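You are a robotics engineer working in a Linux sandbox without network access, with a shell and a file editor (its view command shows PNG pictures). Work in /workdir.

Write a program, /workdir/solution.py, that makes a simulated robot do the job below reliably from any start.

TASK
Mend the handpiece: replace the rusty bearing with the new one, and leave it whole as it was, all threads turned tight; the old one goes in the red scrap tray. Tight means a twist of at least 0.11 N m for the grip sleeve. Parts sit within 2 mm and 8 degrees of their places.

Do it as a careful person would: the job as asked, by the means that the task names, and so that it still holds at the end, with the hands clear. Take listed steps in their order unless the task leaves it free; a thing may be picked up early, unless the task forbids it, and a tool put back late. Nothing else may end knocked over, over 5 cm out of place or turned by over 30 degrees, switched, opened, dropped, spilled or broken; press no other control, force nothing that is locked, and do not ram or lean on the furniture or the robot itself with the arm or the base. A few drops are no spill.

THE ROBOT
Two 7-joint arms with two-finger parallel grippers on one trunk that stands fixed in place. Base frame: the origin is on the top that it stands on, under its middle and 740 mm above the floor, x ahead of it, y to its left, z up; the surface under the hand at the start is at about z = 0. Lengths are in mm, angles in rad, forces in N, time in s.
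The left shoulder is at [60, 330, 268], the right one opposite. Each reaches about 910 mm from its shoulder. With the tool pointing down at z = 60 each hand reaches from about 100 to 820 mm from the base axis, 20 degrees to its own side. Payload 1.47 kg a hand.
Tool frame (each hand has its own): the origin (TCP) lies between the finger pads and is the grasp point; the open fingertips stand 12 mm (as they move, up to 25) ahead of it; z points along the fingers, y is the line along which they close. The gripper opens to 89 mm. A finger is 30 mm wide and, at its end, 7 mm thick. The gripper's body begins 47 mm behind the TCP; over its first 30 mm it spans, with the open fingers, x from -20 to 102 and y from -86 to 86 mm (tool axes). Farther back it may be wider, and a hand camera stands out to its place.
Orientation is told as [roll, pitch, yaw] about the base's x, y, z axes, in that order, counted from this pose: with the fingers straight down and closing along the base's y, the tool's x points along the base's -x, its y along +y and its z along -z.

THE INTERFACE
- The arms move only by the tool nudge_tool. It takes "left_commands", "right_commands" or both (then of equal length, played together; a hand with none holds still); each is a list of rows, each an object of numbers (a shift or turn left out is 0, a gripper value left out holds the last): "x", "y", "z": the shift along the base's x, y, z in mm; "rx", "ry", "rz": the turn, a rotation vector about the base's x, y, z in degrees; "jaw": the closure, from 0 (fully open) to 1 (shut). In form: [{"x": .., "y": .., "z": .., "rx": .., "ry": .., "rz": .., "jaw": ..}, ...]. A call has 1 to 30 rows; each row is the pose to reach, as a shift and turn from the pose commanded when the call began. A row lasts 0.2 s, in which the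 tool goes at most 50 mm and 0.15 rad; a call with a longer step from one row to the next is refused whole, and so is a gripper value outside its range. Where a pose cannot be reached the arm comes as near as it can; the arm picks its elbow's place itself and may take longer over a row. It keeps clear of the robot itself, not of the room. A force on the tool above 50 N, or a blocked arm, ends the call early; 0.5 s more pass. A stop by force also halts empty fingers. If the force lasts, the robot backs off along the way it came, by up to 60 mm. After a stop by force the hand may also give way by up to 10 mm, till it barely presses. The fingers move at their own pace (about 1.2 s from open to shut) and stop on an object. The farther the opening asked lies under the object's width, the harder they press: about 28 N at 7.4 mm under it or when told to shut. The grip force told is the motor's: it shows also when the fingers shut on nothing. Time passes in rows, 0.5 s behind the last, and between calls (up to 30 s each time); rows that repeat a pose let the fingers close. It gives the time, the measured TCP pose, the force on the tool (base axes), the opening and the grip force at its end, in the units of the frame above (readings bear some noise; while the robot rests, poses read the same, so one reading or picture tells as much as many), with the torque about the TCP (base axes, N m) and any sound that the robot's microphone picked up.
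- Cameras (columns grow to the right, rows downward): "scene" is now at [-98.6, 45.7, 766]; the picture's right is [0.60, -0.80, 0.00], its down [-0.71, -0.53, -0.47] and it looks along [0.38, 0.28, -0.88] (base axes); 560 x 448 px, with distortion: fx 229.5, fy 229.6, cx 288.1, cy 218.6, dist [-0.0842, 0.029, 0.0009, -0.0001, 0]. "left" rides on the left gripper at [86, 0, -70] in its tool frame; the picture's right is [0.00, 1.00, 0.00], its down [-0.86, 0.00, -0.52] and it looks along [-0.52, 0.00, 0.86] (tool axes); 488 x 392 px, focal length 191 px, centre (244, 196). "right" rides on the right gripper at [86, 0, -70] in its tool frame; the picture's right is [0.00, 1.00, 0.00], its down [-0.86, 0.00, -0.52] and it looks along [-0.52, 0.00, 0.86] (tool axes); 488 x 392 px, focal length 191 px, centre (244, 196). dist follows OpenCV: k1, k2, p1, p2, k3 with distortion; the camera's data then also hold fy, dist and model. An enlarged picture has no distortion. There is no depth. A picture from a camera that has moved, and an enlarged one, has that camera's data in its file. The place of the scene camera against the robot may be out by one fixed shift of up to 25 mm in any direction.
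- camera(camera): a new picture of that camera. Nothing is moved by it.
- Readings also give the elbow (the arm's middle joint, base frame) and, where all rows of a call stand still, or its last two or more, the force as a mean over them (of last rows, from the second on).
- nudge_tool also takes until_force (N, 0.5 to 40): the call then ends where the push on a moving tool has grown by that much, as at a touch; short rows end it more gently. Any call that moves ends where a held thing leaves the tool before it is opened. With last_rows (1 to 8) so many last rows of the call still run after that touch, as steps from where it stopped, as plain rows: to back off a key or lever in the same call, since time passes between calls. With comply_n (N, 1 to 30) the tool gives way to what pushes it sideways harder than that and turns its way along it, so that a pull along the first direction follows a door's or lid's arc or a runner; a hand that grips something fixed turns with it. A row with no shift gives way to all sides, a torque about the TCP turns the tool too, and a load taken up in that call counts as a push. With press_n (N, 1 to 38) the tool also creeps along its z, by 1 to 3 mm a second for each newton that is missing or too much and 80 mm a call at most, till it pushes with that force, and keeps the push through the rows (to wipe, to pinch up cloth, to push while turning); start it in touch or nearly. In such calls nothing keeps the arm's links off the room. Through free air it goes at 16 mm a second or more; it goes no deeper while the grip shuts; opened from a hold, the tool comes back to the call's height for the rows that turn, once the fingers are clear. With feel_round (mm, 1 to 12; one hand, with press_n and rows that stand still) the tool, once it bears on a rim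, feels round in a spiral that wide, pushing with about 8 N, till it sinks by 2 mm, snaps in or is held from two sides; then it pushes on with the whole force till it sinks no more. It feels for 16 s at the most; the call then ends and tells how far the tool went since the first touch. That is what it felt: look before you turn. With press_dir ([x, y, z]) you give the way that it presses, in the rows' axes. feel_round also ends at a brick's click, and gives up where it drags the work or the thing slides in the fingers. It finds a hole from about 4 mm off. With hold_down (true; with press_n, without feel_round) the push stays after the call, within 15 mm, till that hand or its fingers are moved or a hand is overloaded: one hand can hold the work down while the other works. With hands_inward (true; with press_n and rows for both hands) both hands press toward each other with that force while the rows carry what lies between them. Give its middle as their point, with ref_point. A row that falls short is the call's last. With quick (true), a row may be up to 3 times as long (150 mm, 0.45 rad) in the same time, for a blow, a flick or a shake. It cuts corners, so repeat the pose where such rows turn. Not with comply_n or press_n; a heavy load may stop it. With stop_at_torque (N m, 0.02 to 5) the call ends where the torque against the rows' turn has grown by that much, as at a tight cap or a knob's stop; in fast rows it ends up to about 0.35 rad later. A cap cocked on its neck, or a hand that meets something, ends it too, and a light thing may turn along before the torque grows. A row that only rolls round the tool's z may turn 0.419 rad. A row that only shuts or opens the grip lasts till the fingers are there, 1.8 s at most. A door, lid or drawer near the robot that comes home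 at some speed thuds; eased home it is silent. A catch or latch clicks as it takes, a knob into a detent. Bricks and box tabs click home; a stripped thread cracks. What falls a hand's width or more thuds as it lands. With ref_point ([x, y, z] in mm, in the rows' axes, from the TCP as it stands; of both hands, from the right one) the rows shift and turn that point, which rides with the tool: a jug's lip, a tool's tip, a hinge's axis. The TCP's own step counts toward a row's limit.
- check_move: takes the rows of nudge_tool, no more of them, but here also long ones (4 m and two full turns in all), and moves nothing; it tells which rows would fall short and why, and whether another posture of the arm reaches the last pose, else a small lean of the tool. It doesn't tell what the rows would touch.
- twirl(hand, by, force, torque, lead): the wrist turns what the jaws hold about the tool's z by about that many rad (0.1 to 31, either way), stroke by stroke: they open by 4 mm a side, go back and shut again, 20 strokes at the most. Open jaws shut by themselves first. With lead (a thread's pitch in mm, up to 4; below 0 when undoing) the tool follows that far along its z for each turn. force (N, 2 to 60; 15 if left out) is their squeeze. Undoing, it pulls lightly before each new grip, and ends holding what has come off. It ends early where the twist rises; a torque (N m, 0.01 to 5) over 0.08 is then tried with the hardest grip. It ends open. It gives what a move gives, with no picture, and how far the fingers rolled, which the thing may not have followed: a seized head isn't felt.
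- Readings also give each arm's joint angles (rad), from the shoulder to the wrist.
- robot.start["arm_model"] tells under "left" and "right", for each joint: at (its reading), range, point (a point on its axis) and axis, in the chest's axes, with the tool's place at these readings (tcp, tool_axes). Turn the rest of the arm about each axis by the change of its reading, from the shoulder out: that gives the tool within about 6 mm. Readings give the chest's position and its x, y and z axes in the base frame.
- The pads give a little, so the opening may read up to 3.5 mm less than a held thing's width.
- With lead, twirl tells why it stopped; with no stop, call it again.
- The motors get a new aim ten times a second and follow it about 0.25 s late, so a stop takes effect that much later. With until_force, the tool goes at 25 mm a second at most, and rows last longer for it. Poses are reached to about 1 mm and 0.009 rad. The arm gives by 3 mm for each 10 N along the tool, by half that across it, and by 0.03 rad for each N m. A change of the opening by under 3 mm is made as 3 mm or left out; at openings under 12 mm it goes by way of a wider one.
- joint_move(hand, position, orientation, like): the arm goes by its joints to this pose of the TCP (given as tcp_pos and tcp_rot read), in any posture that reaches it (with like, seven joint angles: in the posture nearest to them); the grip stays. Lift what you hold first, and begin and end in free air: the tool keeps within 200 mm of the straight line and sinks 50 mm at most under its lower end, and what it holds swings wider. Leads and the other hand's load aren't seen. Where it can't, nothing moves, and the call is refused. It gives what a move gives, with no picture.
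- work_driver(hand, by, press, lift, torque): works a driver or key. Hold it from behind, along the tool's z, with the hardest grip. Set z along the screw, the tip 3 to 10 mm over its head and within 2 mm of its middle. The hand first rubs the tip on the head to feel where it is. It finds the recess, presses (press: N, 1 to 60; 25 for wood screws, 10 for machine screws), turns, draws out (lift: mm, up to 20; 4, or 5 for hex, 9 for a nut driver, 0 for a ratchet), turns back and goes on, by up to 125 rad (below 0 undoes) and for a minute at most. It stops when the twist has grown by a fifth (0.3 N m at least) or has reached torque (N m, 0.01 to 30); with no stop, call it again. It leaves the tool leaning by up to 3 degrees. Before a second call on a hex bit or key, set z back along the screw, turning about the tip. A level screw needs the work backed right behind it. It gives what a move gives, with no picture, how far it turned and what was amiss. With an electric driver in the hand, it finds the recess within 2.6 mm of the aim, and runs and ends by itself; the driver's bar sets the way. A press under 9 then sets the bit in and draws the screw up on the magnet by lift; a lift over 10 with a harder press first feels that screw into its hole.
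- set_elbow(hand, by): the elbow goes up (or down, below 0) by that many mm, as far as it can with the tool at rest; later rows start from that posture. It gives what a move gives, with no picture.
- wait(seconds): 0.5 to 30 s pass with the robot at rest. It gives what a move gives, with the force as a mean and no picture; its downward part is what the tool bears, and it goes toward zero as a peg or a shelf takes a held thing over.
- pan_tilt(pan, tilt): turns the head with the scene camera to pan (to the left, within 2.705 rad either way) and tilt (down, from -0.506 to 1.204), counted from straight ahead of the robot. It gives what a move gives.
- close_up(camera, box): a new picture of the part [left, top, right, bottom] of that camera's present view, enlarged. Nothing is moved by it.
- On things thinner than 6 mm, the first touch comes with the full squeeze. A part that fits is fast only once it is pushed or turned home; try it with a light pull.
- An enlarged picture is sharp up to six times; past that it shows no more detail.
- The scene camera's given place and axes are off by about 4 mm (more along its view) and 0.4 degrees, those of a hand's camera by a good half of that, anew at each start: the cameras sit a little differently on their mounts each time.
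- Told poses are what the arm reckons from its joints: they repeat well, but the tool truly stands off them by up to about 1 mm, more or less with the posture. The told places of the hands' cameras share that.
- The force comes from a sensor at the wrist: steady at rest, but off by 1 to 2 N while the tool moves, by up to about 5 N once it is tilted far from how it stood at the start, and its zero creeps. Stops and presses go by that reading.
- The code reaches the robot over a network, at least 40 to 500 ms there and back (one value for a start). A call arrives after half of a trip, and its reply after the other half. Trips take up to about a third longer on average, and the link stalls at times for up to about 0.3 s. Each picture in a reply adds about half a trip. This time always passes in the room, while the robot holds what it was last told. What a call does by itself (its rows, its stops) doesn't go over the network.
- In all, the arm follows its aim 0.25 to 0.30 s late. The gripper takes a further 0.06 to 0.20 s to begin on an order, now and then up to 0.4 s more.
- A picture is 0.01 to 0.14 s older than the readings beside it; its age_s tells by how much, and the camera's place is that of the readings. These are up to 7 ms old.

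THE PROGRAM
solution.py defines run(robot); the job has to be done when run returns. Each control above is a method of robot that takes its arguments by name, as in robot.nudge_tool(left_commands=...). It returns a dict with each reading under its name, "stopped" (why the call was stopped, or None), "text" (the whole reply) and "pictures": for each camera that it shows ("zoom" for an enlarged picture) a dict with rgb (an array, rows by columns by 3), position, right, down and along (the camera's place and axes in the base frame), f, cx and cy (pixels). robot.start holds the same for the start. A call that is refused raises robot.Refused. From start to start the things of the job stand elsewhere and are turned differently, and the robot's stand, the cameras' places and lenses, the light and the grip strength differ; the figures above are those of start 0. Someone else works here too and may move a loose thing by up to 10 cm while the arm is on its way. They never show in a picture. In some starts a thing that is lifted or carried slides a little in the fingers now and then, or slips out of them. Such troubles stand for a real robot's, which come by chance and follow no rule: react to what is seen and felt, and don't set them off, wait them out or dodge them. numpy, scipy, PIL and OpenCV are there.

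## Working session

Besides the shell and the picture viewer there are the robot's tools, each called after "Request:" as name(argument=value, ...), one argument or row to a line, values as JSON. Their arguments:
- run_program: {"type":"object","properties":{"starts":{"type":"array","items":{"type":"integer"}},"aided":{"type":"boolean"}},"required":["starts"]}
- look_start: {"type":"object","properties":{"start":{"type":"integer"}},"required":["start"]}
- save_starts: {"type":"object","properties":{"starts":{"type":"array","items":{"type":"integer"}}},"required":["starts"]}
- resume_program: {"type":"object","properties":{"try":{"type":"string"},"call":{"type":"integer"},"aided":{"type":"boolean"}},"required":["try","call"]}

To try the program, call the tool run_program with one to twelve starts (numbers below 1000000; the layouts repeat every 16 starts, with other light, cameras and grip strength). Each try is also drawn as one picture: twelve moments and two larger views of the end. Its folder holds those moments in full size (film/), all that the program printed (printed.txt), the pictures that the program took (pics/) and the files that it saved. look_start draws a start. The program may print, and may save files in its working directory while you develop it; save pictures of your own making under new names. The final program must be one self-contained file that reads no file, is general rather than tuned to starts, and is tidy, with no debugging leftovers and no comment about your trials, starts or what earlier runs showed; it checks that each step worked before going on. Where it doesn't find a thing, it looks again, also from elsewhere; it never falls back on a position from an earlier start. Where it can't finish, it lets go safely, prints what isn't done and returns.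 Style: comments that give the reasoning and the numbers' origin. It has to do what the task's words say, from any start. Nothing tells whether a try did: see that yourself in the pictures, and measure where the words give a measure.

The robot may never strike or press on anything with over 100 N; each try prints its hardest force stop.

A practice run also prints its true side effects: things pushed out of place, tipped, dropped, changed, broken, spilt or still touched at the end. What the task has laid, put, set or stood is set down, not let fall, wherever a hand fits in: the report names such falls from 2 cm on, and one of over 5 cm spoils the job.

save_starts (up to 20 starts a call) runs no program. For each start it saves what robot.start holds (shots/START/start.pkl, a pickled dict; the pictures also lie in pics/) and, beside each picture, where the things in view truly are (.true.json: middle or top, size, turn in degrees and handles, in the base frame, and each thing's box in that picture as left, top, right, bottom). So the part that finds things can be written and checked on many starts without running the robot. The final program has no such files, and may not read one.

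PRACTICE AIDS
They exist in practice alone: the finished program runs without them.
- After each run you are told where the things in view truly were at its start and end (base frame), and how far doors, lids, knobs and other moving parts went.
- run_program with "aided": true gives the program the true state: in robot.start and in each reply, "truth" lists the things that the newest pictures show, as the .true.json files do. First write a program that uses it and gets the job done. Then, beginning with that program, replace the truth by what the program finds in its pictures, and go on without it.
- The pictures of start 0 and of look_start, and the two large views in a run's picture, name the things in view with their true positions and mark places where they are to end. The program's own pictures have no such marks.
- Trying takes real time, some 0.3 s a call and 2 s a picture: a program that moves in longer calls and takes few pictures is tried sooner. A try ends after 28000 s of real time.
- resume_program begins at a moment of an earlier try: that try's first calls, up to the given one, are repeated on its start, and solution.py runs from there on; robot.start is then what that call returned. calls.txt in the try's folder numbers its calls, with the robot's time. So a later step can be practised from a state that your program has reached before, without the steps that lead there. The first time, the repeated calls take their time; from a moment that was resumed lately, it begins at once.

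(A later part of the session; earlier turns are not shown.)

```bash
cd /workdir && awk '/^view 66/{f=1} /^view 74/{f=0} f' runs/053_start81/log.txt | cut -c1-220
```

```text
view 66
standing bur [239.84, 259.65, 10.0] [-0.24, 0.5, 0.0] 0.62
view 67
block [0.14, 0.59, 0.0] 0.48
  l t882 c444 [241.3, 258.3, 102.1] b-39 tilt [-61.0, 56.0] F [0.6, -0.8, -0.1] q137 [0.4, 0.0, -0.3] w 18.9 
  l t883 c445 [241.3, 258.3, 102.1] b-39 tilt [-61.0, 56.0] F [0.8, -0.7, 0.0] q137 [0.4, 0.0, -0.3] w 18.9 
  l t884 c446 [241.4, 258.4, 102.1] b-39 tilt [-67.0, 45.0] F [0.8, -0.7, -0.1] q137 [0.4, 0.0, -0.3] w 18.9 
  l t887 c447 [241.5, 258.8, 58.1] b-39 tilt [-68.0, 46.0] F [0.7, -0.5, -0.1] q137 [0.4, 0.0, -0.3] w 18.9 
   TRUE trimming bur [240, 260, 36] tilt 1
  l t889 c448 [241.5, 258.8, 58.0] b-39 tilt [-68.0, 46.0] F [0.7, -0.4, -0.2] q137 [0.4, 0.0, -0.3] w 5.2 
   TRUE trimming bur [240, 260, 62] tilt 1; parts board [221, 267, 13] tilt 0
  l t891 c449 [242.0, 258.8, 84.1] b-39 tilt [-67.0, 45.0] F [0.9, -0.6, -0.4] q137 [0.4, 0.0, -0.3] w 5.2 
stance [265.08, 171.87, 120.0] 0.0 0.08 -0.0 30.0 30
   TRUE trimming bur [239, 260, 211] tilt 1
  l t893 c450 [240.9, 259.0, 233.2] b-39 tilt [-69.0, 45.0] F [0.9, -0.6, -0.6] q137 [0.4, 0.0, -0.3] w 5.2 
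   TRUE trimming bur [264, 173, 211] tilt 0
  l t894 c451 [265.2, 171.3, 232.8] b-38 tilt [-61.0, 52.0] F [0.5, -0.3, -0.3] q137 [0.5, 0.2, -0.1] w 5.2 
  l t895 c452 [265.1, 171.5, 232.7] b-38 tilt [-61.0, 52.0] F [0.6, -0.3, -0.3] q137 [0.5, 0.2, -0.1] w 5.2 
view 68
held bur [2.33, 0.44, 47.67] 0.63 was [2.35, -0.0, 47.97]
   TRUE trimming bur [265, 172, 201] tilt 0
  l t897 c454 [266.6, 171.3, 223.3] b-38 tilt [-61.0, 52.0] F [0.8, -0.4, 0.0] q137 [0.5, 0.2, -0.1] w 5.2 
  l t898 c455 [266.6, 171.3, 223.5] b-38 tilt [-61.0, 52.0] F [0.8, -0.5, 0.0] q137 [0.5, 0.2, -0.1] w 5.2 
view 69
axis [-0.26, 0.25, 0.0] 0.76
   TRUE trimming bur [265, 173, 192] tilt 0
  l t900 c457 [266.6, 172.2, 214.2] b-38 tilt [-61.0, 52.0] F [0.6, -0.5, -0.3] q137 [0.5, 0.2, -0.1] w 5.2 
  l t901 c458 [266.6, 172.2, 214.3] b-38 tilt [-61.0, 52.0] F [0.6, -0.5, -0.2] q137 [0.5, 0.2, -0.1] w 5.2 
   TRUE trimming bur [265, 173, 191] tilt 1
  l t902 c459 [266.8, 172.1, 213.1] b-37 tilt [-71.0, 48.0] F [0.5, -0.3, -0.1] q137 [0.5, 0.2, -0.1] w 5.2 
  l t903 c460 [266.7, 172.1, 213.1] b-37 tilt [-71.0, 48.0] F [0.5, -0.4, -0.2] q137 [0.5, 0.2, -0.1] w 5.2 
   TRUE trimming bur [264, 173, 187] tilt 1
  l t906 c461 [266.3, 171.8, 208.9] b-37 tilt [-71.0, 48.0] F [0.6, -0.4, 0.1] q137 [0.5, 0.2, -0.1] w 5.2 
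entry bur [0.0, -0.0, 0.0] 161.21
   TRUE trimming bur [265, 172, 187] tilt 1
  l t908 c462 [266.6, 171.6, 208.9] b-15 tilt [-77.0, 22.0] F [0.5, -0.4, 2.4] q137 [0.4, 0.2, 0.2] w 5.2 
   TRUE trimming bur [265, 172, 187] tilt 2
  l t910 c463 [266.3, 170.0, 208.8] b-60 tilt [-38.0, 67.0] F [0.1, 0.2, 4.4] q137 [0.5, 0.1, -0.4] w 5.2 
  l t912 c464 [267.0, 171.0, 208.8] b-15 tilt [-74.0, 20.0] F [0.9, -1.2, 5.9] q137 [0.4, 0.2, 0.2] w 5.2 
ease 0.4 208.9:0.3(0) 208.9:2.6(0) 208.8:4.6(1) 208.8:6.1(1)
   TRUE trimming bur [265, 172, 187] tilt 1
  l t914 c465 [266.3, 170.9, 208.6] b-37 tilt [-61.0, 43.0] F [0.7, -0.4, 4.3] q137 [0.5, 0.2, -0.1] w 5.2 
   TRUE trimming bur [264, 173, 189] tilt 1
  l t915 c466 [265.9, 171.9, 210.6] b-38 tilt [-63.0, 44.0] F [0.8, -0.5, -0.4] q137 [0.5, 0.2, -0.1] w 5.2 
   TRUE trimming bur [265, 173, 189] tilt 2
  l t916 c467 [266.0, 171.8, 210.7] b-38 tilt [-63.0, 44.0] F [0.7, -0.5, -0.4] q137 [0.5, 0.2, -0.1] w 5.2 
view 70
held bur [2.08, 1.13, 44.52] 0.44 was [2.33, 0.44, 47.67]
   TRUE trimming bur [266, 173, 189] tilt 2
  l t917 c469 [267.2, 171.1, 210.4] b-38 tilt [-54.0, 46.0] F [0.9, -0.3, -0.6] q137 [0.5, 0.2, -0.1] w 5.2 
   TRUE trimming bur [267, 173, 189] tilt 2
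  l t918 c470 [268.4, 171.3, 210.7] b-38 tilt [-65.0, 53.0] F [0.5, -0.5, -0.4] q137 [0.4, 0.2, -0.1] w 5.2 
   TRUE trimming bur [265, 174, 189] tilt 2
  l t919 c471 [266.9, 172.3, 210.5] b-38 tilt [-62.0, 45.0] F [0.7, -0.9, -0.5] q137 [0.5, 0.2, -0.1] w 5.2 
   TRUE trimming bur [266, 173, 189] tilt 2
  l t920 c472 [267.3, 171.1, 210.5] b-38 tilt [-63.0, 44.0] F [0.6, -0.7, -0.5] q137 [0.4, 0.2, -0.1] w 5.2 
   TRUE trimming bur [266, 173, 187] tilt 2
  l t922 c473 [267.6, 170.5, 208.7] b-38 tilt [-65.0, 53.0] F [0.6, -0.6, 0.0] q137 [0.4, 0.2, -0.1] w 5.2 
entry bur [0.79, -0.61, 0.0] 164.16
  l t924 c474 [267.9, 171.5, 208.4] b-14 tilt [-80.0, 24.0] F [0.5, -0.2, 2.3] q137 [0.4, 0.2, 0.2] w 5.2 
   TRUE trimming bur [267, 172, 187] tilt 2
  l t926 c475 [267.6, 169.5, 208.8] b-60 tilt [-31.0, 67.0] F [0.5, 0.1, 4.3] q137 [0.5, 0.1, -0.4] w 5.2 
   TRUE trimming bur [266, 172, 187] tilt 1
  l t929 c476 [268.1, 171.4, 208.4] b-14 tilt [-70.0, 20.0] F [1.3, -0.4, 5.7] q137 [0.4, 0.2, 0.2] w 4.0 
ease 0.4 208.7:0.5(0) 208.4:2.8(1) 208.8:4.8(1) 208.4:6.2(1)
  l t930 c477 [267.9, 170.7, 208.5] b-37 tilt [-59.0, 49.0] F [0.6, -1.1, 3.8] q137 [0.4, 0.2, -0.1] w 5.2 
   TRUE trimming bur [266, 172, 190] tilt 1
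  l t931 c478 [267.2, 171.1, 211.1] b-38 tilt [-61.0, 52.0] F [0.7, -0.8, -0.4] q137 [0.4, 0.2, -0.1] w 5.2 
  l t932 c479 [267.1, 171.0, 211.0] b-38 tilt [-61.0, 52.0] F [0.7, -0.3, -0.4] q137 [0.4, 0.2, -0.1] w 5.2 
view 71
held bur [1.83, 0.77, 41.51] 0.52 was [2.08, 1.13, 44.52]
   TRUE trimming bur [266, 174, 187] tilt 1
  l t933 c481 [267.6, 173.0, 208.6] b-38 tilt [-58.0, 42.0] F [0.5, -0.6, 2.1] q137 [0.4, 0.2, -0.1] w 5.2 
  l t934 c482 [267.2, 172.5, 208.5] b-38 tilt [-58.0, 51.0] F [-0.2, 0.4, 4.9] q137 [0.4, 0.2, -0.1] w 5.2 
   TRUE trimming bur [266, 174, 187] tilt 2
  l t936 c483 [268.0, 172.1, 208.6] b-38 tilt [-66.0, 48.0] F [0.1, 0.3, 5.9] q137 [0.4, 0.2, -0.1] w 5.2 
   TRUE trimming bur [266, 173, 187] tilt 2
  l t937 c484 [267.9, 171.6, 208.6] b-38 tilt [-60.0, 45.0] F [0.7, -0.5, 7.5] q137 [0.4, 0.2, -0.1] w 5.2 
   TRUE trimming bur [266, 174, 187] tilt 3
  l t938 c485 [267.6, 172.0, 208.5] b-38 tilt [-60.0, 45.0] F [0.5, -0.5, 0.3] q137 [0.4, 0.2, -0.1] w 5.2 
entry bur [0.92, 0.38, 0.0] 166.97
   TRUE trimming bur [264, 174, 187] tilt 4
  l t940 c486 [266.9, 172.5, 208.4] b-15 tilt [-80.0, 24.0] F [1.8, 0.0, 2.4] q137 [0.4, 0.2, 0.2] w 5.2 
   TRUE trimming bur [265, 174, 187] tilt 5
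  l t942 c487 [267.0, 171.2, 208.0] b-61 tilt [-37.0, 73.0] F [0.4, -1.0, 4.1] q137 [0.5, 0.1, -0.4] w 5.2 
   TRUE trimming bur [265, 174, 187] tilt 4
  l t944 c488 [267.8, 172.5, 208.1] b-15 tilt [-79.0, 19.0] F [1.7, -0.1, 5.9] q137 [0.4, 0.2, 0.2] w 5.2 
   TRUE trimming bur [266, 174, 187] tilt 7
  l t947 c489 [267.9, 170.5, 207.7] b-60 tilt [-39.0, 72.0] F [1.0, -1.6, 7.1] q137 [0.5, 0.1, -0.4] w 5.2 
   TRUE trimming bur [265, 174, 187] tilt 6
  l t949 c490 [268.9, 172.0, 207.6] b-15 tilt [-74.0, 22.0] F [2.8, -0.3, 8.9] q137 [0.4, 0.2, 0.2] w 4.8 
   TRUE trimming bur [266, 174, 187] tilt 8
  l t951 c491 [268.8, 170.2, 207.2] b-61 tilt [-41.0, 73.0] F [0.4, -0.8, 11.1] q137 [0.5, 0.1, -0.4] w 4.8 
  l t954 c492 [270.2, 172.2, 206.7] b-15 tilt [-72.0, 22.0] F [2.5, 2.4, 13.2] q137 [0.4, 0.2, 0.2] w 4.4 
   TRUE trimming bur [266, 173, 187] tilt 9
  l t956 c493 [269.0, 169.5, 206.9] b-61 tilt [-35.0, 71.0] F [0.0, -2.9, 12.4] q137 [0.5, 0.1, -0.4] w 4.8 
   TRUE trimming bur [266, 174, 187] tilt 9
  l t958 c494 [270.7, 171.9, 206.3] b-15 tilt [-71.0, 24.0] F [3.4, 2.3, 14.5] q137 [0.4, 0.2, 0.2] w 4.0 
   TRUE trimming bur [266, 173, 187] tilt 10
  l t960 c495 [269.3, 169.3, 206.2] b-61 tilt [-38.0, 67.0] F [-1.2, -2.4, 15.1] q137 [0.5, 0.1, -0.4] w 4.8 
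   TRUE trimming bur [266, 174, 187] tilt 11
  l t963 c496 [271.4, 172.1, 205.9] b-15 tilt [-72.0, 21.0] F [3.7, 2.7, 14.3] q137 [0.4, 0.2, 0.2] w 4.0 
   TRUE trimming bur [266, 173, 187] tilt 11
  l t965 c497 [269.4, 169.3, 206.1] b-61 tilt [-40.0, 61.0] F [-2.3, -5.4, 14.5] q137 [0.5, 0.1, -0.4] w 4.4 
ease 0.4 208.5:-7.2(0) 208.4:-5.1(1) 208.0:-3.4(1) 208.1:-1.6(1) 207.7:-0.4(1) 207.6:1.4(2) 207.2:3.6(0) 206.7:5.7(3) 206.9:4.9(2) 206.3:7.0(4) 206.2:7.6(3) 205.9:6.8(4) 206.1:7.0(6)
   TRUE trimming bur [266, 174, 187] tilt 10
  l t966 c498 [269.4, 170.6, 206.1] b-38 tilt [-57.0, 46.0] F [2.5, -1.8, 10.0] q137 [0.4, 0.2, -0.1] w 4.0 
   TRUE trimming bur [265, 174, 187] tilt 9
  l t967 c499 [268.8, 171.2, 205.8] b-38 tilt [-61.0, 50.0] F [1.9, -0.6, 5.5] q137 [0.4, 0.2, -0.1] w 4.0 
  l t968 c500 [268.7, 171.2, 205.8] b-38 tilt [-61.0, 50.0] F [1.6, -0.5, 5.5] q137 [0.4, 0.2, -0.1] w 4.0 
view 72
held bur [1.52, -0.56, 37.57] 0.55 was [1.83, 0.77, 41.51]
   TRUE trimming bur [262, 175, 185] tilt 8
  l t970 c502 [265.2, 172.3, 203.6] b-38 tilt [-71.0, 55.0] F [0.4, -0.2, -0.3] q137 [0.4, 0.2, -0.1] w 4.0 
   TRUE trimming bur [262, 175, 184] tilt 8
  l t971 c503 [265.1, 172.3, 203.5] b-38 tilt [-71.0, 55.0] F [0.6, -0.1, -0.2] q137 [0.4, 0.2, -0.1] w 4.0 
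  l t972 c504 [265.7, 172.1, 203.3] b-38 tilt [-62.0, 51.0] F [-0.2, 1.0, -0.1] q137 [0.4, 0.2, -0.1] w 4.0 
   TRUE trimming bur [262, 176, 175] tilt 10
  l t976 c505 [265.7, 172.7, 193.8] b-38 tilt [-66.0, 52.0] F [-1.2, 0.6, 0.1] q137 [0.4, 0.2, -0.1] w 4.0 
entry bur [0.13, 0.99, 0.0] None
   TRUE trimming bur [261, 176, 167] tilt 13
  l t978 c506 [265.7, 172.2, 185.9] b-38 tilt [-64.0, 51.0] F [0.0, 0.3, 0.3] q137 [0.4, 0.2, -0.1] w 4.0 
   TRUE trimming bur [260, 175, 167] tilt 13
  l t979 c507 [265.7, 172.3, 185.9] b-20 tilt [-77.0, 28.0] F [-1.1, 0.0, 2.2] q137 [0.4, 0.2, 0.1] w 4.0 
   TRUE trimming bur [262, 177, 167] tilt 14
  l t982 c508 [265.5, 171.6, 185.9] b-55 tilt [-42.0, 66.0] F [-0.3, -1.3, 3.6] q137 [0.5, 0.2, -0.4] w 4.0 
   TRUE trimming bur [260, 174, 167] tilt 14
  l t984 c509 [266.0, 171.7, 185.9] b-21 tilt [-74.0, 30.0] F [-1.1, -0.2, 6.1] q137 [0.4, 0.2, 0.1] w 4.0 
   TRUE trimming bur [262, 176, 167] tilt 15
  l t986 c510 [265.9, 171.0, 185.8] b-55 tilt [-42.0, 68.0] F [0.8, 1.5, 7.5] q137 [0.5, 0.2, -0.4] w 4.0 
ease 0.3 185.9:0.4(1) 185.9:2.3(1) 185.9:3.7(2) 185.9:6.2(2) 185.8:7.6(1)
   TRUE trimming bur [261, 175, 167] tilt 15
  l t987 c511 [266.1, 171.0, 185.8] b-38 tilt [-60.0, 49.0] F [-1.7, -0.8, 6.1] q137 [0.4, 0.2, -0.1] w 4.0 
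  l t988 c512 [266.1, 171.0, 185.8] b-38 tilt [-60.0, 49.0] F [-1.6, -0.8, 6.2] q137 [0.4, 0.2, -0.1] w 4.0 
  l t990 c513 [266.1, 171.0, 185.8] b-38 tilt [-60.0, 49.0] F [-1.5, -0.8, 6.2] q137 [0.4, 0.2, -0.1] w 4.0 
  l t991 c514 [266.0, 171.0, 185.7] b-38 tilt [-58.0, 50.0] F [0.1, 1.1, 7.9] q137 [0.4, 0.2, -0.1] w 4.0 
ease 0.0 185.8:6.2(2) 185.8:6.3(2) 185.8:6.3(2) 185.7:8.0(0)
down bur 148.13
   TRUE trimming bur [108, 254, 3] tilt 91
  l t992 c515 [265.9, 171.1, 185.7] b-38 tilt [-59.0, 51.0] F [0.7, -0.2, -0.2] q137 [0.4, 0.2, -0.1] w 18.9 heard: thud
   TRUE trimming bur [108, 253, 3] tilt 90
view 73
height bur [0.01, 0.01, 158.88] -0.0
TROUBLE the bur is not seen on the handpiece
```

```bash
cd /workdir && for s in 81 84 89 90 91; do echo "== $s"; cat runs/052_start$s/printed.txt; wc -l runs/052_start$s/calls.txt; done; for s in 80 82 83 85 86 87 88; do wc -l runs/052_start$s/calls.txt; done; tail -90 runs/052_start81/calls.txt | cut -c1-160
```

```text
== 81
Done: the new bearing is in, the handpiece is whole and tight, the old bearing is in the tray.
533 runs/052_start81/calls.txt
== 84
Done: the new bearing is in, the handpiece is whole and tight, the old bearing is in the tray.
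594 runs/052_start84/calls.txt
== 89
Done: the new bearing is in, the handpiece is whole and tight, the old bearing is in the tray.
509 runs/052_start89/calls.txt
== 90
Done: the new bearing is in, the handpiece is whole and tight, the old bearing is in the tray.
523 runs/052_start90/calls.txt
== 91
Done: the new bearing is in, the handpiece is whole and tight, the old bearing is in the tray.
550 runs/052_start91/calls.txt
462 runs/052_start80/calls.txt
454 runs/052_start82/calls.txt
461 runs/052_start83/calls.txt
459 runs/052_start85/calls.txt
449 runs/052_start86/calls.txt
445 runs/052_start87/calls.txt
449 runs/052_start88/calls.txt
444 916.7 s nudge_tool
445 918.5 s nudge_tool
446 918.6 s close_up
447 930.5 s nudge_tool
448 931.6 s nudge_tool
449 931.7 s close_up
450 933.9 s nudge_tool
451 935.0 s nudge_tool
452 935.1 s close_up
453 935.4 s close_up
454 936.9 s nudge_tool
455 937.8 s nudge_tool
456 938.6 s nudge_tool
457 940.3 s nudge_tool
458 943.6 s nudge_tool
459 943.7 s close_up
460 944.9 s nudge_tool
461 947.2 s nudge_tool
462 948.5 s nudge_tool
463 950.9 s nudge_tool
464 952.8 s nudge_tool
465 956.2 s nudge_tool
466 957.2 s nudge_tool
467 957.4 s close_up
468 958.6 s nudge_tool
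469 959.7 s nudge_tool
470 960.7 s nudge_tool
471 961.8 s nudge_tool
472 961.9 s close_up
473 963.5 s nudge_tool
474 967.8 s nudge_tool
475 970.3 s nudge_tool
476 971.5 s nudge_tool
477 971.6 s close_up
478 972.7 s nudge_tool
479 974.2 s nudge_tool
480 975.3 s nudge_tool
481 976.4 s nudge_tool
482 977.6 s nudge_tool
483 978.7 s nudge_tool
484 981.4 s nudge_tool
485 982.7 s nudge_tool
486 984.0 s nudge_tool
487 985.2 s nudge_tool
488 986.5 s nudge_tool
489 987.8 s nudge_tool
490 989.0 s nudge_tool
491 990.3 s nudge_tool
492 991.6 s nudge_tool
493 992.9 s nudge_tool
494 994.1 s nudge_tool
495 996.2 s nudge_tool
496 997.7 s nudge_tool
497 999.2 s nudge_tool
498 1000.4 s nudge_tool
499 1001.5 s nudge_tool
500 1001.6 s close_up
501 1001.9 s close_up
502 1004.7 s nudge_tool
503 1005.6 s nudge_tool
504 1007.2 s nudge_tool
505 1008.5 s nudge_tool
506 1008.6 s close_up
507 1008.9 s close_up
508 1010.4 s nudge_tool
509 1013.5 s nudge_tool
510 1014.9 s nudge_tool
511 1017.4 s nudge_tool
512 1019.1 s nudge_tool
513 1020.5 s nudge_tool
514 1021.6 s nudge_tool
515 1021.7 s close_up
516 1022.9 s nudge_tool
517 1023.0 s close_up
518 1024.8 s nudge_tool
519 1029.0 s nudge_tool
520 1030.7 s nudge_tool
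521 1033.2 s nudge_tool
522 1034.8 s nudge_tool
523 1036.9 s nudge_tool
524 1039.0 s nudge_tool
525 1041.1 s nudge_tool
526 1042.6 s nudge_tool
527 1043.8 s nudge_tool
528 1045.1 s nudge_tool
529 1046.4 s nudge_tool
530 1048.1 s nudge_tool
531 1048.2 s close_up
532 1049.4 s nudge_tool
533 1051.2 s nudge_tool
```

```bash
cd /workdir && for d in runs/04[3-9]_* runs/05[0-3]_*; do [ -f $d/log.txt ] || continue; awk -v d=$(basename $d) '/==== step install bur/{f=1} f&&/^(entry bur|held bur|ease|down bur)/{s=s " | " substr($0,1,90)} END{if(s) print d s}' $d/log.txt; done | cut -c1-520
```

```text
043_start32 | held bur [0.22, -0.38, 53.13] 0.68 was [0.22, -0.0, 54.3] | entry bur [0.0, -0.0, 0.0] 162.17 | ease 0.4 215.3:0.8(0) 215.2:2.9(0) 215.2:5.1(1) 215.0:6.7(0) | held bur [0.22, -1.17, 52.6] 0.71 was [0.22, -0.38, 53.13] | entry bur [0.79, -0.61, 0.0] None | ease 0.3 198.2:0.5(0) 196.9:0.2(0) 196.9:3.0(1) 196.8:5.1(2) 196.8:6.6(0) 196.6:9.0(4) | ease 0.0 196.5:4.2(0) 196.4:6.6(1) 196.4:6.6(1) 196.4:8.3(0) | down bur 143.8
043_start33 | held bur [0.37, 0.27, 53.55] 0.69 was [0.37, 0.0, 54.1] | entry bur [0.0, -0.0, 0.0] None | ease 0.0 196.8:0.4(0) 196.8:2.6(0) 196.8:4.2(1) 196.6:7.1(2) | down bur 143.05
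043_start34 | held bur [0.06, 0.1, 53.9] 0.77 was [0.06, 0.0, 53.9] | entry bur [0.0, -0.0, 0.0] None | ease 0.0 196.8:0.2(0) 196.8:2.4(0) 196.8:4.7(2) 196.8:6.8(4) | down bur 142.91
043_start35 | held bur [0.35, -0.15, 55.33] 0.75 was [0.35, -0.0, 54.2] | entry bur [0.0, -0.0, 0.0] None | ease 0.3 204.0:0.2(1) 202.6:-0.3(1) 201.8:1.0(1) 200.6:-0.1(0) 199.3:2.2(2) | ease 0.0 197.2:0.9(1) 196.9:2.3(1) 196.9:7.1(4) 196.9:7.1(4) | down bur 141.57
043_start36 | held bur [0.06, -0.12, 52.61] 0.6 was [0.06, -0.0, 54.1] | entry bur [0.0, 0.0, 0.0] None | ease 0.0 195.8:0.2(0) 195.8:2.5(1) 195.8:4.7(1) 195.8:6.6(2) | down bur 143.19
043_start37 | held bur [-0.32, 0.59, 52.2] 0.8 was [-0.32, 0.0, 53.7] | entry bur [0.0, -0.0, 0.0] None | ease 0.3 198.3:0.6(1) 197.6:-0.6(1) 197.1:1.9(3) 196.5:3.5(1) 196.4:7.0(1) 196.3:6.4(1) 19 | ease 0.0 196.1:4.5(2) 196.2:7.0(1) 196.2:6.9(0) 196.1:8.6(1) | down bur 143.89
043_start38 | held bur [0.19, 0.29, 53.54] 0.67 was [0.19, -0.0, 53.8] | entry bur [0.0, -0.0, 0.0] None | ease 0.0 196.8:0.8(0) 196.8:2.6(3) 196.8:5.6(1) 196.8:7.7(1) | down bur 143.26
043_start39 | held bur [-0.45, 0.6, 53.77] 0.83 was [-0.45, 0.0, 53.9] | entry bur [0.0, -0.0, 0.0] None | ease 0.0 197.1:0.5(0) 197.1:2.6(1) 197.1:4.8(2) 197.0:6.1(1) | down bur 143.22
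043_start41 | held bur [2.6, 0.22, 52.78] 0.77 was [2.64, 0.0, 53.26] | entry bur [0.0, -0.0, 0.0] 161.38 | ease 0.4 214.2:0.3(0) 213.3:-0.1(0) 212.3:-0.3(0) 210.8:-0.3(0) | ease 0.0 196.4:0.1(0) 196.4:2.4(0) 196.4:4.7(1) 196.4:7.5(2) | down bur 143.59
043_start43 | held bur [0.07, 0.3, 54.27] 0.76 was [0.07, -0.0, 54.0] | entry bur [0.0, -0.0, 0.0] None | ease 0.0 197.1:0.7(0) 197.1:2.6(1) 197.1:4.8(2) 197.1:7.0(3) | down bur 142.83
043_start44 | held bur [-0.01, 0.6, 54.28] 0.7 was [-0.01, 0.0, 54.0] | entry bur [0.0, -0.0, 0.0] None | ease 0.3 199.1:-0.5(0) 197.8:-0.4(0) 197.1:-0.8(1) | ease 0.0 197.2:0.1(0) 197.1:2.7(1) 197.1:4.9(2) 197.1:6.5(3) | down bur 142.82
044_start48 | held bur [1.7, 0.51, 54.27] 0.72 was [1.7, -0.0, 54.27] | entry bur [0.0, -0.0, 0.0] None | ease 0.0 197.3:0.1(0) 197.3:2.4(1) 197.3:4.7(1) 197.4:7.2(2) | down bur 143.11
044_start55 | held bur [-0.43, 0.3, 54.08] 0.81 was [-0.43, 0.0, 53.8] | entry bur [0.0, -0.0, 0.0] None | ease 0.0 196.7:0.1(0) 196.7:2.3(1) 196.7:4.5(2) 196.7:6.7(3) | down bur 142.62
044_start57 | held bur [5.24, 0.74, 52.1] 0.55 was [5.43, 0.0, 53.32] | entry bur [0.0, -0.0, 0.0] None | ease 0.3 201.2:-0.1(0) 200.4:-0.8(0) 199.0:-0.6(1) 197.9:-1.1(3) 196.7:0.0(2) | ease 0.0 196.2:-0.6(0) 196.2:2.0(1) 196.2:4.2(1) 196.2:5.8(1) | down bur 143.94
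044_start61 | held bur [0.8, -0.35, 52.95] 0.8 was [0.8, -0.0, 53.9] | entry bur [0.0, -0.0, 0.0] None | ease 0.0 196.7:0.6(0) 196.7:2.5(0) 196.7:4.6(1) 196.7:5.6(1) | down bur 143.76
045_start49 | held bur [3.03, -0.47, 53.32] 0.65 was [3.05, -0.0, 53.53] | entry bur [0.0, -0.0, 0.0] None | ease 0.0 196.5:-0.1(0) 196.5:2.5(1) 196.5:3.9(1) 196.5:6.6(3) | down bur 143.11
045_start51 | held bur [0.45, -0.26, 54.25] 0.81 was [0.45, -0.0, 54.0] | entry bur [0.0, -0.0, 0.0] None | ease 0.0 196.8:0.5(0) 196.8:2.8(1) 196.8:4.4(1) 197.0:6.1(2) | down bur 142.75
045_start53 | held bur [0.17, -0.07, 54.03] 0.8 was [0.17, -0.0, 53.7] | entry bur [0.0, -0.0, 0.0] None | ease 0.0 196.6:0.7(0) 196.6:2.9(1) 196.5:4.8(2) 196.5:7.4(4) | down bur 142.47
045_start58 | held bur [-0.23, -0.04, 54.68] 0.86 was [-0.23, 0.0, 53.6] | entry bur [0.0, -0.0, 0.0] None | ease 0.0 197.3:0.1(0) 196.8:1.9(1) 196.6:4.6(2) 196.6:5.1(3) 196.6:7.3(4) | down bur 141.92
045_start62 | held bur [-0.75, 0.09, 53.26] 0.8 was [-0.75, 0.0, 53.8] | entry bur [0.0, -0.0, 0.0] None | ease 0.0 196.7:0.4(0) 196.7:2.4(0) 196.7:4.6(2) 196.7:6.8(3) | down bur 143.44
048_start64 | held bur [4.33, 0.08, 53.75] 0.77 was [4.35, -0.0, 53.97] | entry bur [0.0, -0.0, 0.0] None | ease 0.0 196.9:0.4(0) 196.9:2.5(1) 196.9:4.8(2) 196.9:6.4(2) | down bur 143.02
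048_start72 | held bur [1.82, 1.75, 64.78] 0.76 was [1.38, 0.0, 53.99] | entry bur [0.0, -0.0, 0.0] None | ease 0.0 208.4:1.2(0) 208.4:3.3(0) 208.4:5.0(1) 208.4:6.9(2) | down bur 143.6
049_start13 | held bur [0.3, -0.19, 46.58] 0.83 was [0.3, 0.0, 47.8] | entry bur [0.0, -0.0, 0.0] None | ease 0.3 190.9:0.8(1) 190.9:1.7(3) 190.8:3.6(2) 190.7:6.4(1) 190.5:7.2(1) | ease 0.0 190.4:3.7(1) 190.4:5.9(1) 190.4:7.8(1) 190.4:7.8(1) | down bur 143.82
049_start41 | held bur [6.84, 0.82, 47.24] 0.5 was [6.86, 0.0, 47.32] | entry bur [0.0, -0.0, 0.0] 160.97 | ease 0.39 208.5:0.1(0) 207.2:-0.5(0) 205.8:-0.2(0) 204.8:-0.3(0) | ease 0.0 190.5:0.2(0) 190.5:2.4(1) 190.5:4.8(1) 190.5:6.7(1) | down bur 142.97
049_start57 | held bur [10.17, -0.78, 62.07] 0.41 was [6.47, -0.0, 46.98] | entry bur [0.0, -0.0, 0.0] 160.79 | ease 0.39 223.5:0.8(0) 223.7:2.9(0) 223.4:4.7(0) 223.6:7.5(0) | held bur [10.07, 0.23, 61.69] 0.61 was [10.17, -0.78, 62.07] | entry bur [0.55, -0.83, 0.0] 160.9 | ease 0.39 223.2:0.6(1) 222.2:0.1(1) 221.2:-0.1(0) 219.2:0.1(1) | ease 0.29 214.5:0.2(0) 214.5:2.4(1) 212.6:0.4(1) 211.7:2.9(2) 209.8:0.0(1) | ease 0.29 209.6:1.0(1) 209.5:2.7(2) 207.4:0.1(0) 206.2:2.1(3) 204.8:0.1(1) | ease 0.0 205.2:0.2(1) 205
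049_start64 | held bur [3.21, -0.58, 47.51] 0.72 was [3.28, -0.0, 48.06] | entry bur [0.0, -0.0, 0.0] 161.55 | ease 0.4 209.1:0.8(0) 208.9:3.0(0) 206.4:0.2(0) 205.9:0.4(0) | ease 0.3 195.6:0.5(0) 194.6:0.6(1) 193.3:0.0(0) 192.2:0.5(1) 191.1:0.4(1) | ease 0.0 190.8:0.3(1) 190.8:2.8(1) 190.8:4.9(1) 190.8:6.3(1) | down bur 143.24
049_start7 | held bur [-0.22, 0.68, 47.79] 0.71 was [-0.22, -0.0, 47.9] | entry bur [0.0, -0.0, 0.0] None | ease 0.0 190.9:2.6(0) 190.9:4.6(1) 190.8:7.8(2) 190.8:7.9(2) | down bur 143.01
049_start72 | held bur [1.02, -1.46, 50.33] 0.74 was [0.95, -0.0, 48.5] | entry bur [0.0, -0.0, 0.0] 160.57 | ease 0.4 210.9:0.2(0) 210.9:2.6(1) 208.7:-0.2(0) 207.7:-0.2(0) | ease 0.3 200.9:0.4(0) 199.4:-0.4(1) 198.8:1.5(0) 196.6:-0.7(0) | ease 0.3 197.0:0.0(1) 196.7:2.4(2) 194.6:-0.3(0) 194.2:2.3(4) 192.8:2.8(1) | ease 0.0 192.8:-0.3(1) 192.8:2.0(0) 192.8:4.2(2) 192.8:6.5(3) | down bur 142.47
049_start73 | held bur [6.71, 0.88, 47.23] 0.6 was [6.74, -0.0, 47.33] | entry bur [0.0, -0.0, 0.0] 160.92 | ease 0.39 208.4:0.0(0) 207.3:-0.1(0) 205.8:0.2(0) 204.7:0.1(0) | ease 0.0 190.4:0.6(0) 190.4:2.9(1) 190.4:5.3(2) 190.3:7.8(3) | down bur 142.83
049_start76 | held bur [0.39, 0.19, 46.19] 0.7 was [0.4, -0.0, 48.1] | entry bur [0.0, -0.0, 0.0] 162.71 | ease 0.4 208.9:-0.2(1) 208.5:0.2(0) 206.9:0.0(0) 205.8:-0.2(0) | ease 0.3 191.1:0.6(1) 191.1:3.0(1) 191.0:3.6(1) 190.9:4.9(1) 190.6:9.7(2) 190.5:7.5(1) 190 | ease 0.0 189.1:5.5(1) 189.1:5.6(0) 189.1:7.4(1) 189.1:7.4(1) | down bur 142.92
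049_start77 | held bur [0.6, -0.05, 48.37] 0.83 was [0.6, -0.0, 48.1] | entry bur [0.0, -0.0, 0.0] None | ease 0.0 191.1:0.5(0) 191.1:2.9(1) 191.1:4.9(2) 191.1:6.9(4) | down bur 142.73
049_start78 | held bur [0.05, 0.47, 48.17] 0.7 was [0.05, 0.0, 48.4] | entry bur [0.0, -0.0, 0.0] None | ease 0.0 191.3:0.4(0) 191.3:2.5(0) 191.3:4.6(1) 191.3:6.9(2) | down bur 143.13
049_start79 | held bur [4.44, -0.03, 47.4] 0.67 was [4.48, 0.0, 47.69] | entry bur [0.0, -0.0, 0.0] 161.49 | ease 0.39 209.0:0.2(0) 207.7:0.1(1) 206.3:0.0(0) 204.8:0.3(1) | ease 0.0 191.3:-2.2(2) 190.9:0.0(1) 190.9:2.7(0) 190.9:4.8(1) 190.9:6.5(1) | down bur 143.4
050_start64 | held bur [4.15, -0.94, 48.64] 0.71 was [4.08, -0.0, 48.06] | entry bur [0.0, -0.0, 0.0] None | ease 0.3 198.1:0.2(1) 196.7:-0.1(0) 196.6:2.7(2) 194.4:-0.2(0) 193.6:2.1(2) | ease 0.0 190.9:0.4(0) 190.9:2.7(1) 190.9:5.1(3) 190.8:7.6(4) | down bur 142.01
050_start65 | held bur [1.43, 0.84, 47.47] 0.72 was [1.44, 0.0, 47.78] | entry bur [0.0, -0.0, 0.0] None | ease 0.3 192.3:0.2(1) 192.0:-0.1(0) 190.7:-0.2(0) | ease 0.0 190.7:-0.1(0) 190.7:2.6(1) 190.7:6.2(2) 190.7:6.1(2) | down bur 143.2
050_start67 | held bur [0.34, -0.22, 48.0] 0.71 was [0.34, 0.0, 47.8] | entry bur [0.0, -0.0, 0.0] None | ease 0.0 190.5:2.8(0) 190.5:5.3(1) 190.5:7.4(2) 190.5:7.1(2) | down bur 142.5
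050_start68 | held bur [0.67, -1.18, 47.69] 0.55 was [0.67, 0.0, 47.5] | entry bur [0.0, 0.0, 0.0] 160.82 | ease 0.4 208.5:0.7(0) 207.4:0.2(0) 206.1:0.3(0) 205.2:0.0(1) | ease 0.3 193.4:0.3(0) 192.5:1.4(0) 191.1:0.4(0) 190.5:0.4(0) | ease 0.0 190.5:1.0(1) 190.5:3.3(1) 190.5:5.3(2) 190.5:7.6(3) | down bur 142.81
050_start69 | held bur [-0.53, 0.12, 47.54] 0.75 was [-0.53, -0.0, 48.1] | entry bur [0.0, -0.0, 0.0] None | ease 0.0 191.1:0.4(0) 191.1:2.5(0) 191.1:4.8(1) 191.1:6.0(1) | down bur 143.56
050_start70 | held bur [0.36, 0.05, 47.41] 0.7 was [0.36, -0.0, 47.8] | entry bur [0.0, -0.0, 0.0] None | ease 0.0 190.8:0.2(0) 190.8:2.5(1) 190.8:4.7(2) 190.8:6.6(3) | down bur 143.39
050_start73 | held bur [6.35, -0.03, 46.32] 0.53 was [6.59, -0.0, 47.29] | entry bur [0.0, -0.0, 0.0] None | ease 0.29 196.2:0.1(0) 196.0:2.7(1) 193.7:-0.1(0) 192.6:2.2(1) 191.9:-0.1(0) | ease 0.29 190.9:0.1(0) 190.3:2.4(1) 190.3:5.4(2) 190.3:8.7(5) 190.0:6.8(1) 190.0:9.8(2) | ease 0.0 189.6:2.7(1) 189.6:4.9(1) 189.6:7.3(0) 189.6:7.3(0) | down bur 143.08
050_start74 | held bur [0.03, 0.0, 48.62] 0.84 was [0.03, 0.0, 47.9] | entry bur [0.0, -0.0, 0.0] None | ease 0.0 191.0:2.5(0) 191.0:5.0(1) 191.0:6.3(1) 191.0:6.5(1) | down bur 142.38
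050_start76 | held bur [0.37, 0.05, 47.81] 0.73 was [0.37, -0.0, 48.3] | entry bur [0.0, -0.0, 0.0] 160.99 | ease 0.4 208.8:0.2(0) 207.6:-0.2(0) 206.7:0.1(0) 205.3:-0.4(0) | ease 0.0 190.8:-0.3(1) 190.8:2.6(1) 190.8:4.6(2) 190.8:6.8(4) | down bur 142.99
050_start79 | held bur [5.11, 0.04, 47.4] 0.63 was [5.22, -0.0, 48.08] | entry bur [0.0, -0.0, 0.0] 161.58 | ease 0.4 209.2:0.4(0) 208.3:0.3(1) 206.6:0.1(1) 205.1:-0.1(0) | ease 0.0 191.3:-2.5(2) 191.1:1.8(1) 191.1:4.9(1) 191.1:5.2(1) | down bur 143.48
051_start66 | held bur [0.48, -0.02, 47.42] 0.75 was [0.48, -0.0, 47.8] | entry bur [0.0, -0.0, 0.0] None | ease 0.0 190.7:0.7(1) 190.7:2.7(1) 190.7:4.7(2) 190.5:5.9(1) | down bur 143.08
053_start81 | held bur [2.33, 0.44, 47.67] 0.63 was [2.35, -0.0, 47.97] | entry bur [0.0, -0.0, 0.0] 161.21 | ease 0.4 208.9:0.3(0) 208.9:2.6(0) 208.8:4.6(1) 208.8:6.1(1) | held bur [2.08, 1.13, 44.52] 0.44 was [2.33, 0.44, 47.67] | entry bur [0.79, -0.61, 0.0] 164.16 | ease 0.4 208.7:0.5(0) 208.4:2.8(1) 208.8:4.8(1) 208.4:6.2(1) | held bur [1.83, 0.77, 41.51] 0.52 was [2.08, 1.13, 44.52] | entry bur [0.92, 0.38, 0.0] 166.97 | ease 0.4 208.5:-7.2(0) 208.4:-5.1(1) 208.0:-3.4(1) 208.1:-1.6(1) 207.7:-0.4(1) 207.6:1.4(
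053_start84 | held bur [0.13, -0.94, 49.96] 0.51 was [0.13, 0.0, 47.9] | entry bur [0.0, 0.0, 0.0] 158.84 | ease 0.4 208.8:0.4(0) 208.8:2.8(0) 206.7:0.0(0) 205.1:-0.2(0) | ease 0.3 194.2:-0.1(0) 193.8:1.8(0) 192.2:-0.3(0) | ease 0.0 192.2:-0.1(0) 191.1:0.1(0) 190.7:1.3(0) 190.7:4.8(2) 190.7:7.0(3) | down bur 140.74
053_start89 | held bur [6.38, -0.1, 47.15] 0.59 was [6.4, -0.0, 47.23] | entry bur [0.0, -0.0, 0.0] None | ease 0.0 190.5:0.2(0) 190.5:2.5(0) 190.5:5.1(1) 190.5:6.8(1) | down bur 143.16
053_start90 | held bur [0.21, -0.16, 48.26] 0.78 was [0.21, -0.0, 48.6] | entry bur [0.0, -0.0, 0.0] None | ease 0.0 191.5:0.7(1) 191.5:2.7(1) 191.5:5.1(2) 191.4:6.3(1) | down bur 143.14
053_start91 | held bur [0.43, -0.36, 48.4] 0.68 was [0.43, -0.0, 48.2] | entry bur [0.0, -0.0, 0.0] None | ease 0.0 191.2:0.5(1) 191.2:2.7(1) 191.2:5.2(3) 191.2:7.0(3) | down bur 142.81
```

```bash
cd /workdir && for p in "new bearing" collar "grip sleeve" "dust cap"; do echo "== $p"; for d in runs/04[3-9]_* runs/05[0-3]_*; do [ -f $d/log.txt ] || continue; grep "^entry $p" $d/log.txt | awk -v d=$(basename $d) '{n++; s=s " " $NF} END{if(n) printf "%s:%s; ", d, s}'; done; echo; done | sed 's/_start/_/g'
```

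```text
== new bearing
043_32: 160.08; 043_33: 159.94; 043_34: 160.08; 043_35: 159.34; 043_36: 160.16; 043_37: 160.28; 043_38: 160.32; 043_39: 160.72; 043_41: 159.96; 043_43: 160.29; 043_44: 159.99; 044_48: 159.73; 044_50: 159.78; 044_55: 159.74; 044_57: 160.78; 044_61: 160.26; 045_49: 160.17; 045_51: 160.08; 045_53: 160.08; 045_56: 159.85; 045_58: 160.0; 045_62: 160.57; 048_64: 159.98; 048_72: 159.97; 049_13: 160.06; 049_41: 159.83; 049_57: 160.21; 049_64: 159.82; 049_7: 159.88; 049_72: 160.05; 049_73: 160.08; 049_76: 159.65; 049_77: 159.69; 049_78: 160.27; 049_79: 160.28; 050_64: 159.88; 050_65: 160.08; 050_67: 159.85; 050_68: 160.15; 050_69: 160.18; 050_70: 160.3; 050_73: 159.97; 050_74: 159.8; 050_76: 160.49; 050_79: 160.19; 051_66: 160.18; 053_81: 159.69; 053_84: 159.88; 053_89: 160.0; 053_90: 160.15; 053_91: 160.17; 
== collar
043_32: None; 043_33: None; 043_34: None; 043_35: None; 043_36: None; 043_37: None; 043_38: None; 043_39: None; 043_41: None; 043_43: None; 043_44: 159.63; 044_48: None; 044_50: None; 044_55: None; 044_57: None; 044_61: None; 045_49: None; 045_51: None; 045_53: None; 045_56: None; 045_58: None; 045_62: None; 048_64: None; 048_72: None; 049_13: None; 049_41: None; 049_57: None; 049_64: None; 049_7: None; 049_72: None; 049_73: None; 049_76: None; 049_77: None; 049_78: None; 049_79: None; 050_64: None; 050_65: None; 050_67: None; 050_68: None; 050_69: None; 050_70: None; 050_73: None; 050_74: None; 050_76: 159.73; 050_79: None; 051_66: None; 053_81: None; 053_84: 159.14; 053_89: None; 053_90: None; 053_91: None; 
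== grip sleeve
043_32: None; 043_33: None; 043_34: None; 043_35: None; 043_36: None; 043_37: None; 043_38: None; 043_39: None; 043_41: None; 043_43: None; 043_44: None; 044_48: None None; 044_50: None; 044_55: None; 044_57: None; 044_61: None; 045_49: None; 045_51: None; 045_53: None; 045_56: None; 045_58: None; 045_62: None; 048_64: None; 048_72: None; 049_13: None; 049_41: None; 049_57: None; 049_64: None; 049_7: None; 049_72: None; 049_73: None; 049_76: None; 049_77: None; 049_78: None; 049_79: None; 050_64: None; 050_65: None; 050_67: None; 050_68: None; 050_69: None; 050_70: None; 050_73: None; 050_74: None; 050_76: None; 050_79: None; 051_66: None; 053_81: None; 053_84: None; 053_89: None; 053_90: None; 053_91: None; 
== dust cap
043_32: None; 043_33: 159.16; 043_34: None; 043_35: 159.04; 043_36: 159.64; 043_37: None; 043_38: None; 043_39: None; 043_41: None; 043_43: None; 043_44: None; 044_55: None; 044_57: None; 044_61: 158.83; 045_49: None; 045_51: None; 045_53: None; 045_56: None; 045_58: None; 045_62: 159.53; 048_64: 159.21; 048_72: None; 049_13: None; 049_41: None; 049_57: None; 049_64: None; 049_7: 159.36; 049_72: 159.49; 049_73: 159.65; 049_76: None; 049_77: None; 049_78: None; 049_79: None; 050_64: 159.34; 050_65: None; 050_67: 159.0; 050_68: 159.23; 050_69: 159.27; 050_70: None; 050_73: 159.1; 050_74: None; 050_76: None; 050_79: 158.84; 051_66: None; 053_81: 159.3; 053_84: None; 053_89: 159.53; 053_90: None; 053_91: None; 
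```

```bash
cd /workdir && cat dev/build.sh dev/from.sh; ls dev src; cat src/z_run.py; cat dev/hook*.py 2>/dev/null | head -120; ls shots | head -3; cat shots/0/pics/*left.true.json 2>/dev/null | head -c 1500
```

```text
#!/bin/sh
# build.sh [extra files]: solution.py = src + dev hooks + extra
cd /workdir; cat src/[a-z]_*.py dev/footer.py "$@" dev/tail.py > solution.py; python3 -m pyflakes solution.py 2>/dev/null | grep -v redefin; python3 -m py_compile solution.py
#!/bin/sh
# from.sh RUN NN [extra]: build solution.py to resume at state NN of RUN; prints the call number
cd /workdir; r=$1; n=$2; shift 2; echo "_FROM='/workdir/runs/$r/state_$n.pkl'" > /tmp/from.py; dev/build.sh /tmp/from.py "$@"; grep "#### state ${n#0} " runs/$r/log.txt
dev:
base.py
base2.py
build.sh
capfit.py
capvar.py
cheat.py
dg.sh
drop.py
ed.py
final.py
final_047.py
final_052.py
footer.py
from.sh
lg.sh
lib.py
mont.py
ortho.py
ov.py
sol_037.py
src_037
src_043
src_045
src_052
src_v1
st.py
sync.py
t_bare.py
t_bur.py
t_dims.py
t_false.py
t_lie.py
t_misc.py
t_stance.py
tail.py
x_reach.py

src:
a_head.py
b_shapes.py
c_vision.py
d_plan.py
e_arm.py
f_job.py
g_steps.py
z_run.py
def run(robot):
    Job(robot).work()
0
1
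10
{"time_s": 0.0, "things": [{"name": "new bearing", "centre": [158.0, 237.0, 21.0], "size": [13.0, 12.0, 5.0], "yaw": -82.0, "tilt": 0, "foot_top_z": [18.0, 23.0], "box": [154, 48, 161, 56]}, {"name": "trimming bur", "centre": [265.0, 172.0, 169.0], "size": [6.0, 6.0, 52.0], "yaw": -90.0, "tilt": 0, "foot_top_z": [143.0, 195.0], "box": [88, 119, 104, 125]}, {"name": "grip sleeve", "centre": [265.0, 172.0, 118.0], "size": [25.0, 24.0, 64.0], "yaw": -90.0, "tilt": 0, "foot_top_z": [86.0, 150.0], "box": [103, 107, 132, 123]}, {"name": "dust cap", "centre": [265.0, 172.0, 156.0], "size": [13.0, 13.0, 10.0], "yaw": -90.0, "tilt": 0, "foot_top_z": [151.0, 161.0], "box": [99, 115, 110, 124]}, {"name": "scrap", "top": [225.0, 88.0, 4.0], "size": [84.0, 64.0], "yaw": -18.0}, {"name": "red scrap tray", "centre": [225.0, 88.0, 10.0], "size": [90.0, 70.0, 20.0], "yaw": -18.0, "tilt": 0, "foot_top_z": [0.0, 20.0], "box": [79, 62, 119, 112]}, {"name": "yellow lower cast", "centre": [249.0, -57.0, 17.0], "size": [59.0, 54.0, 33.0], "yaw": -90.0, "tilt": 0, "foot_top_z": [0.0, 33.0], "box": [23, 88, 63, 114]}, {"name": "handpiece leaflet", "centre": [584.0, 172.0, 133.0], "size": [420.0, 193.0, 265.0], "yaw": -90.0, "tilt": 0, "foot_top_z": [0.0, 265.0], "box": [44, 189, 235, 303]}]}
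```

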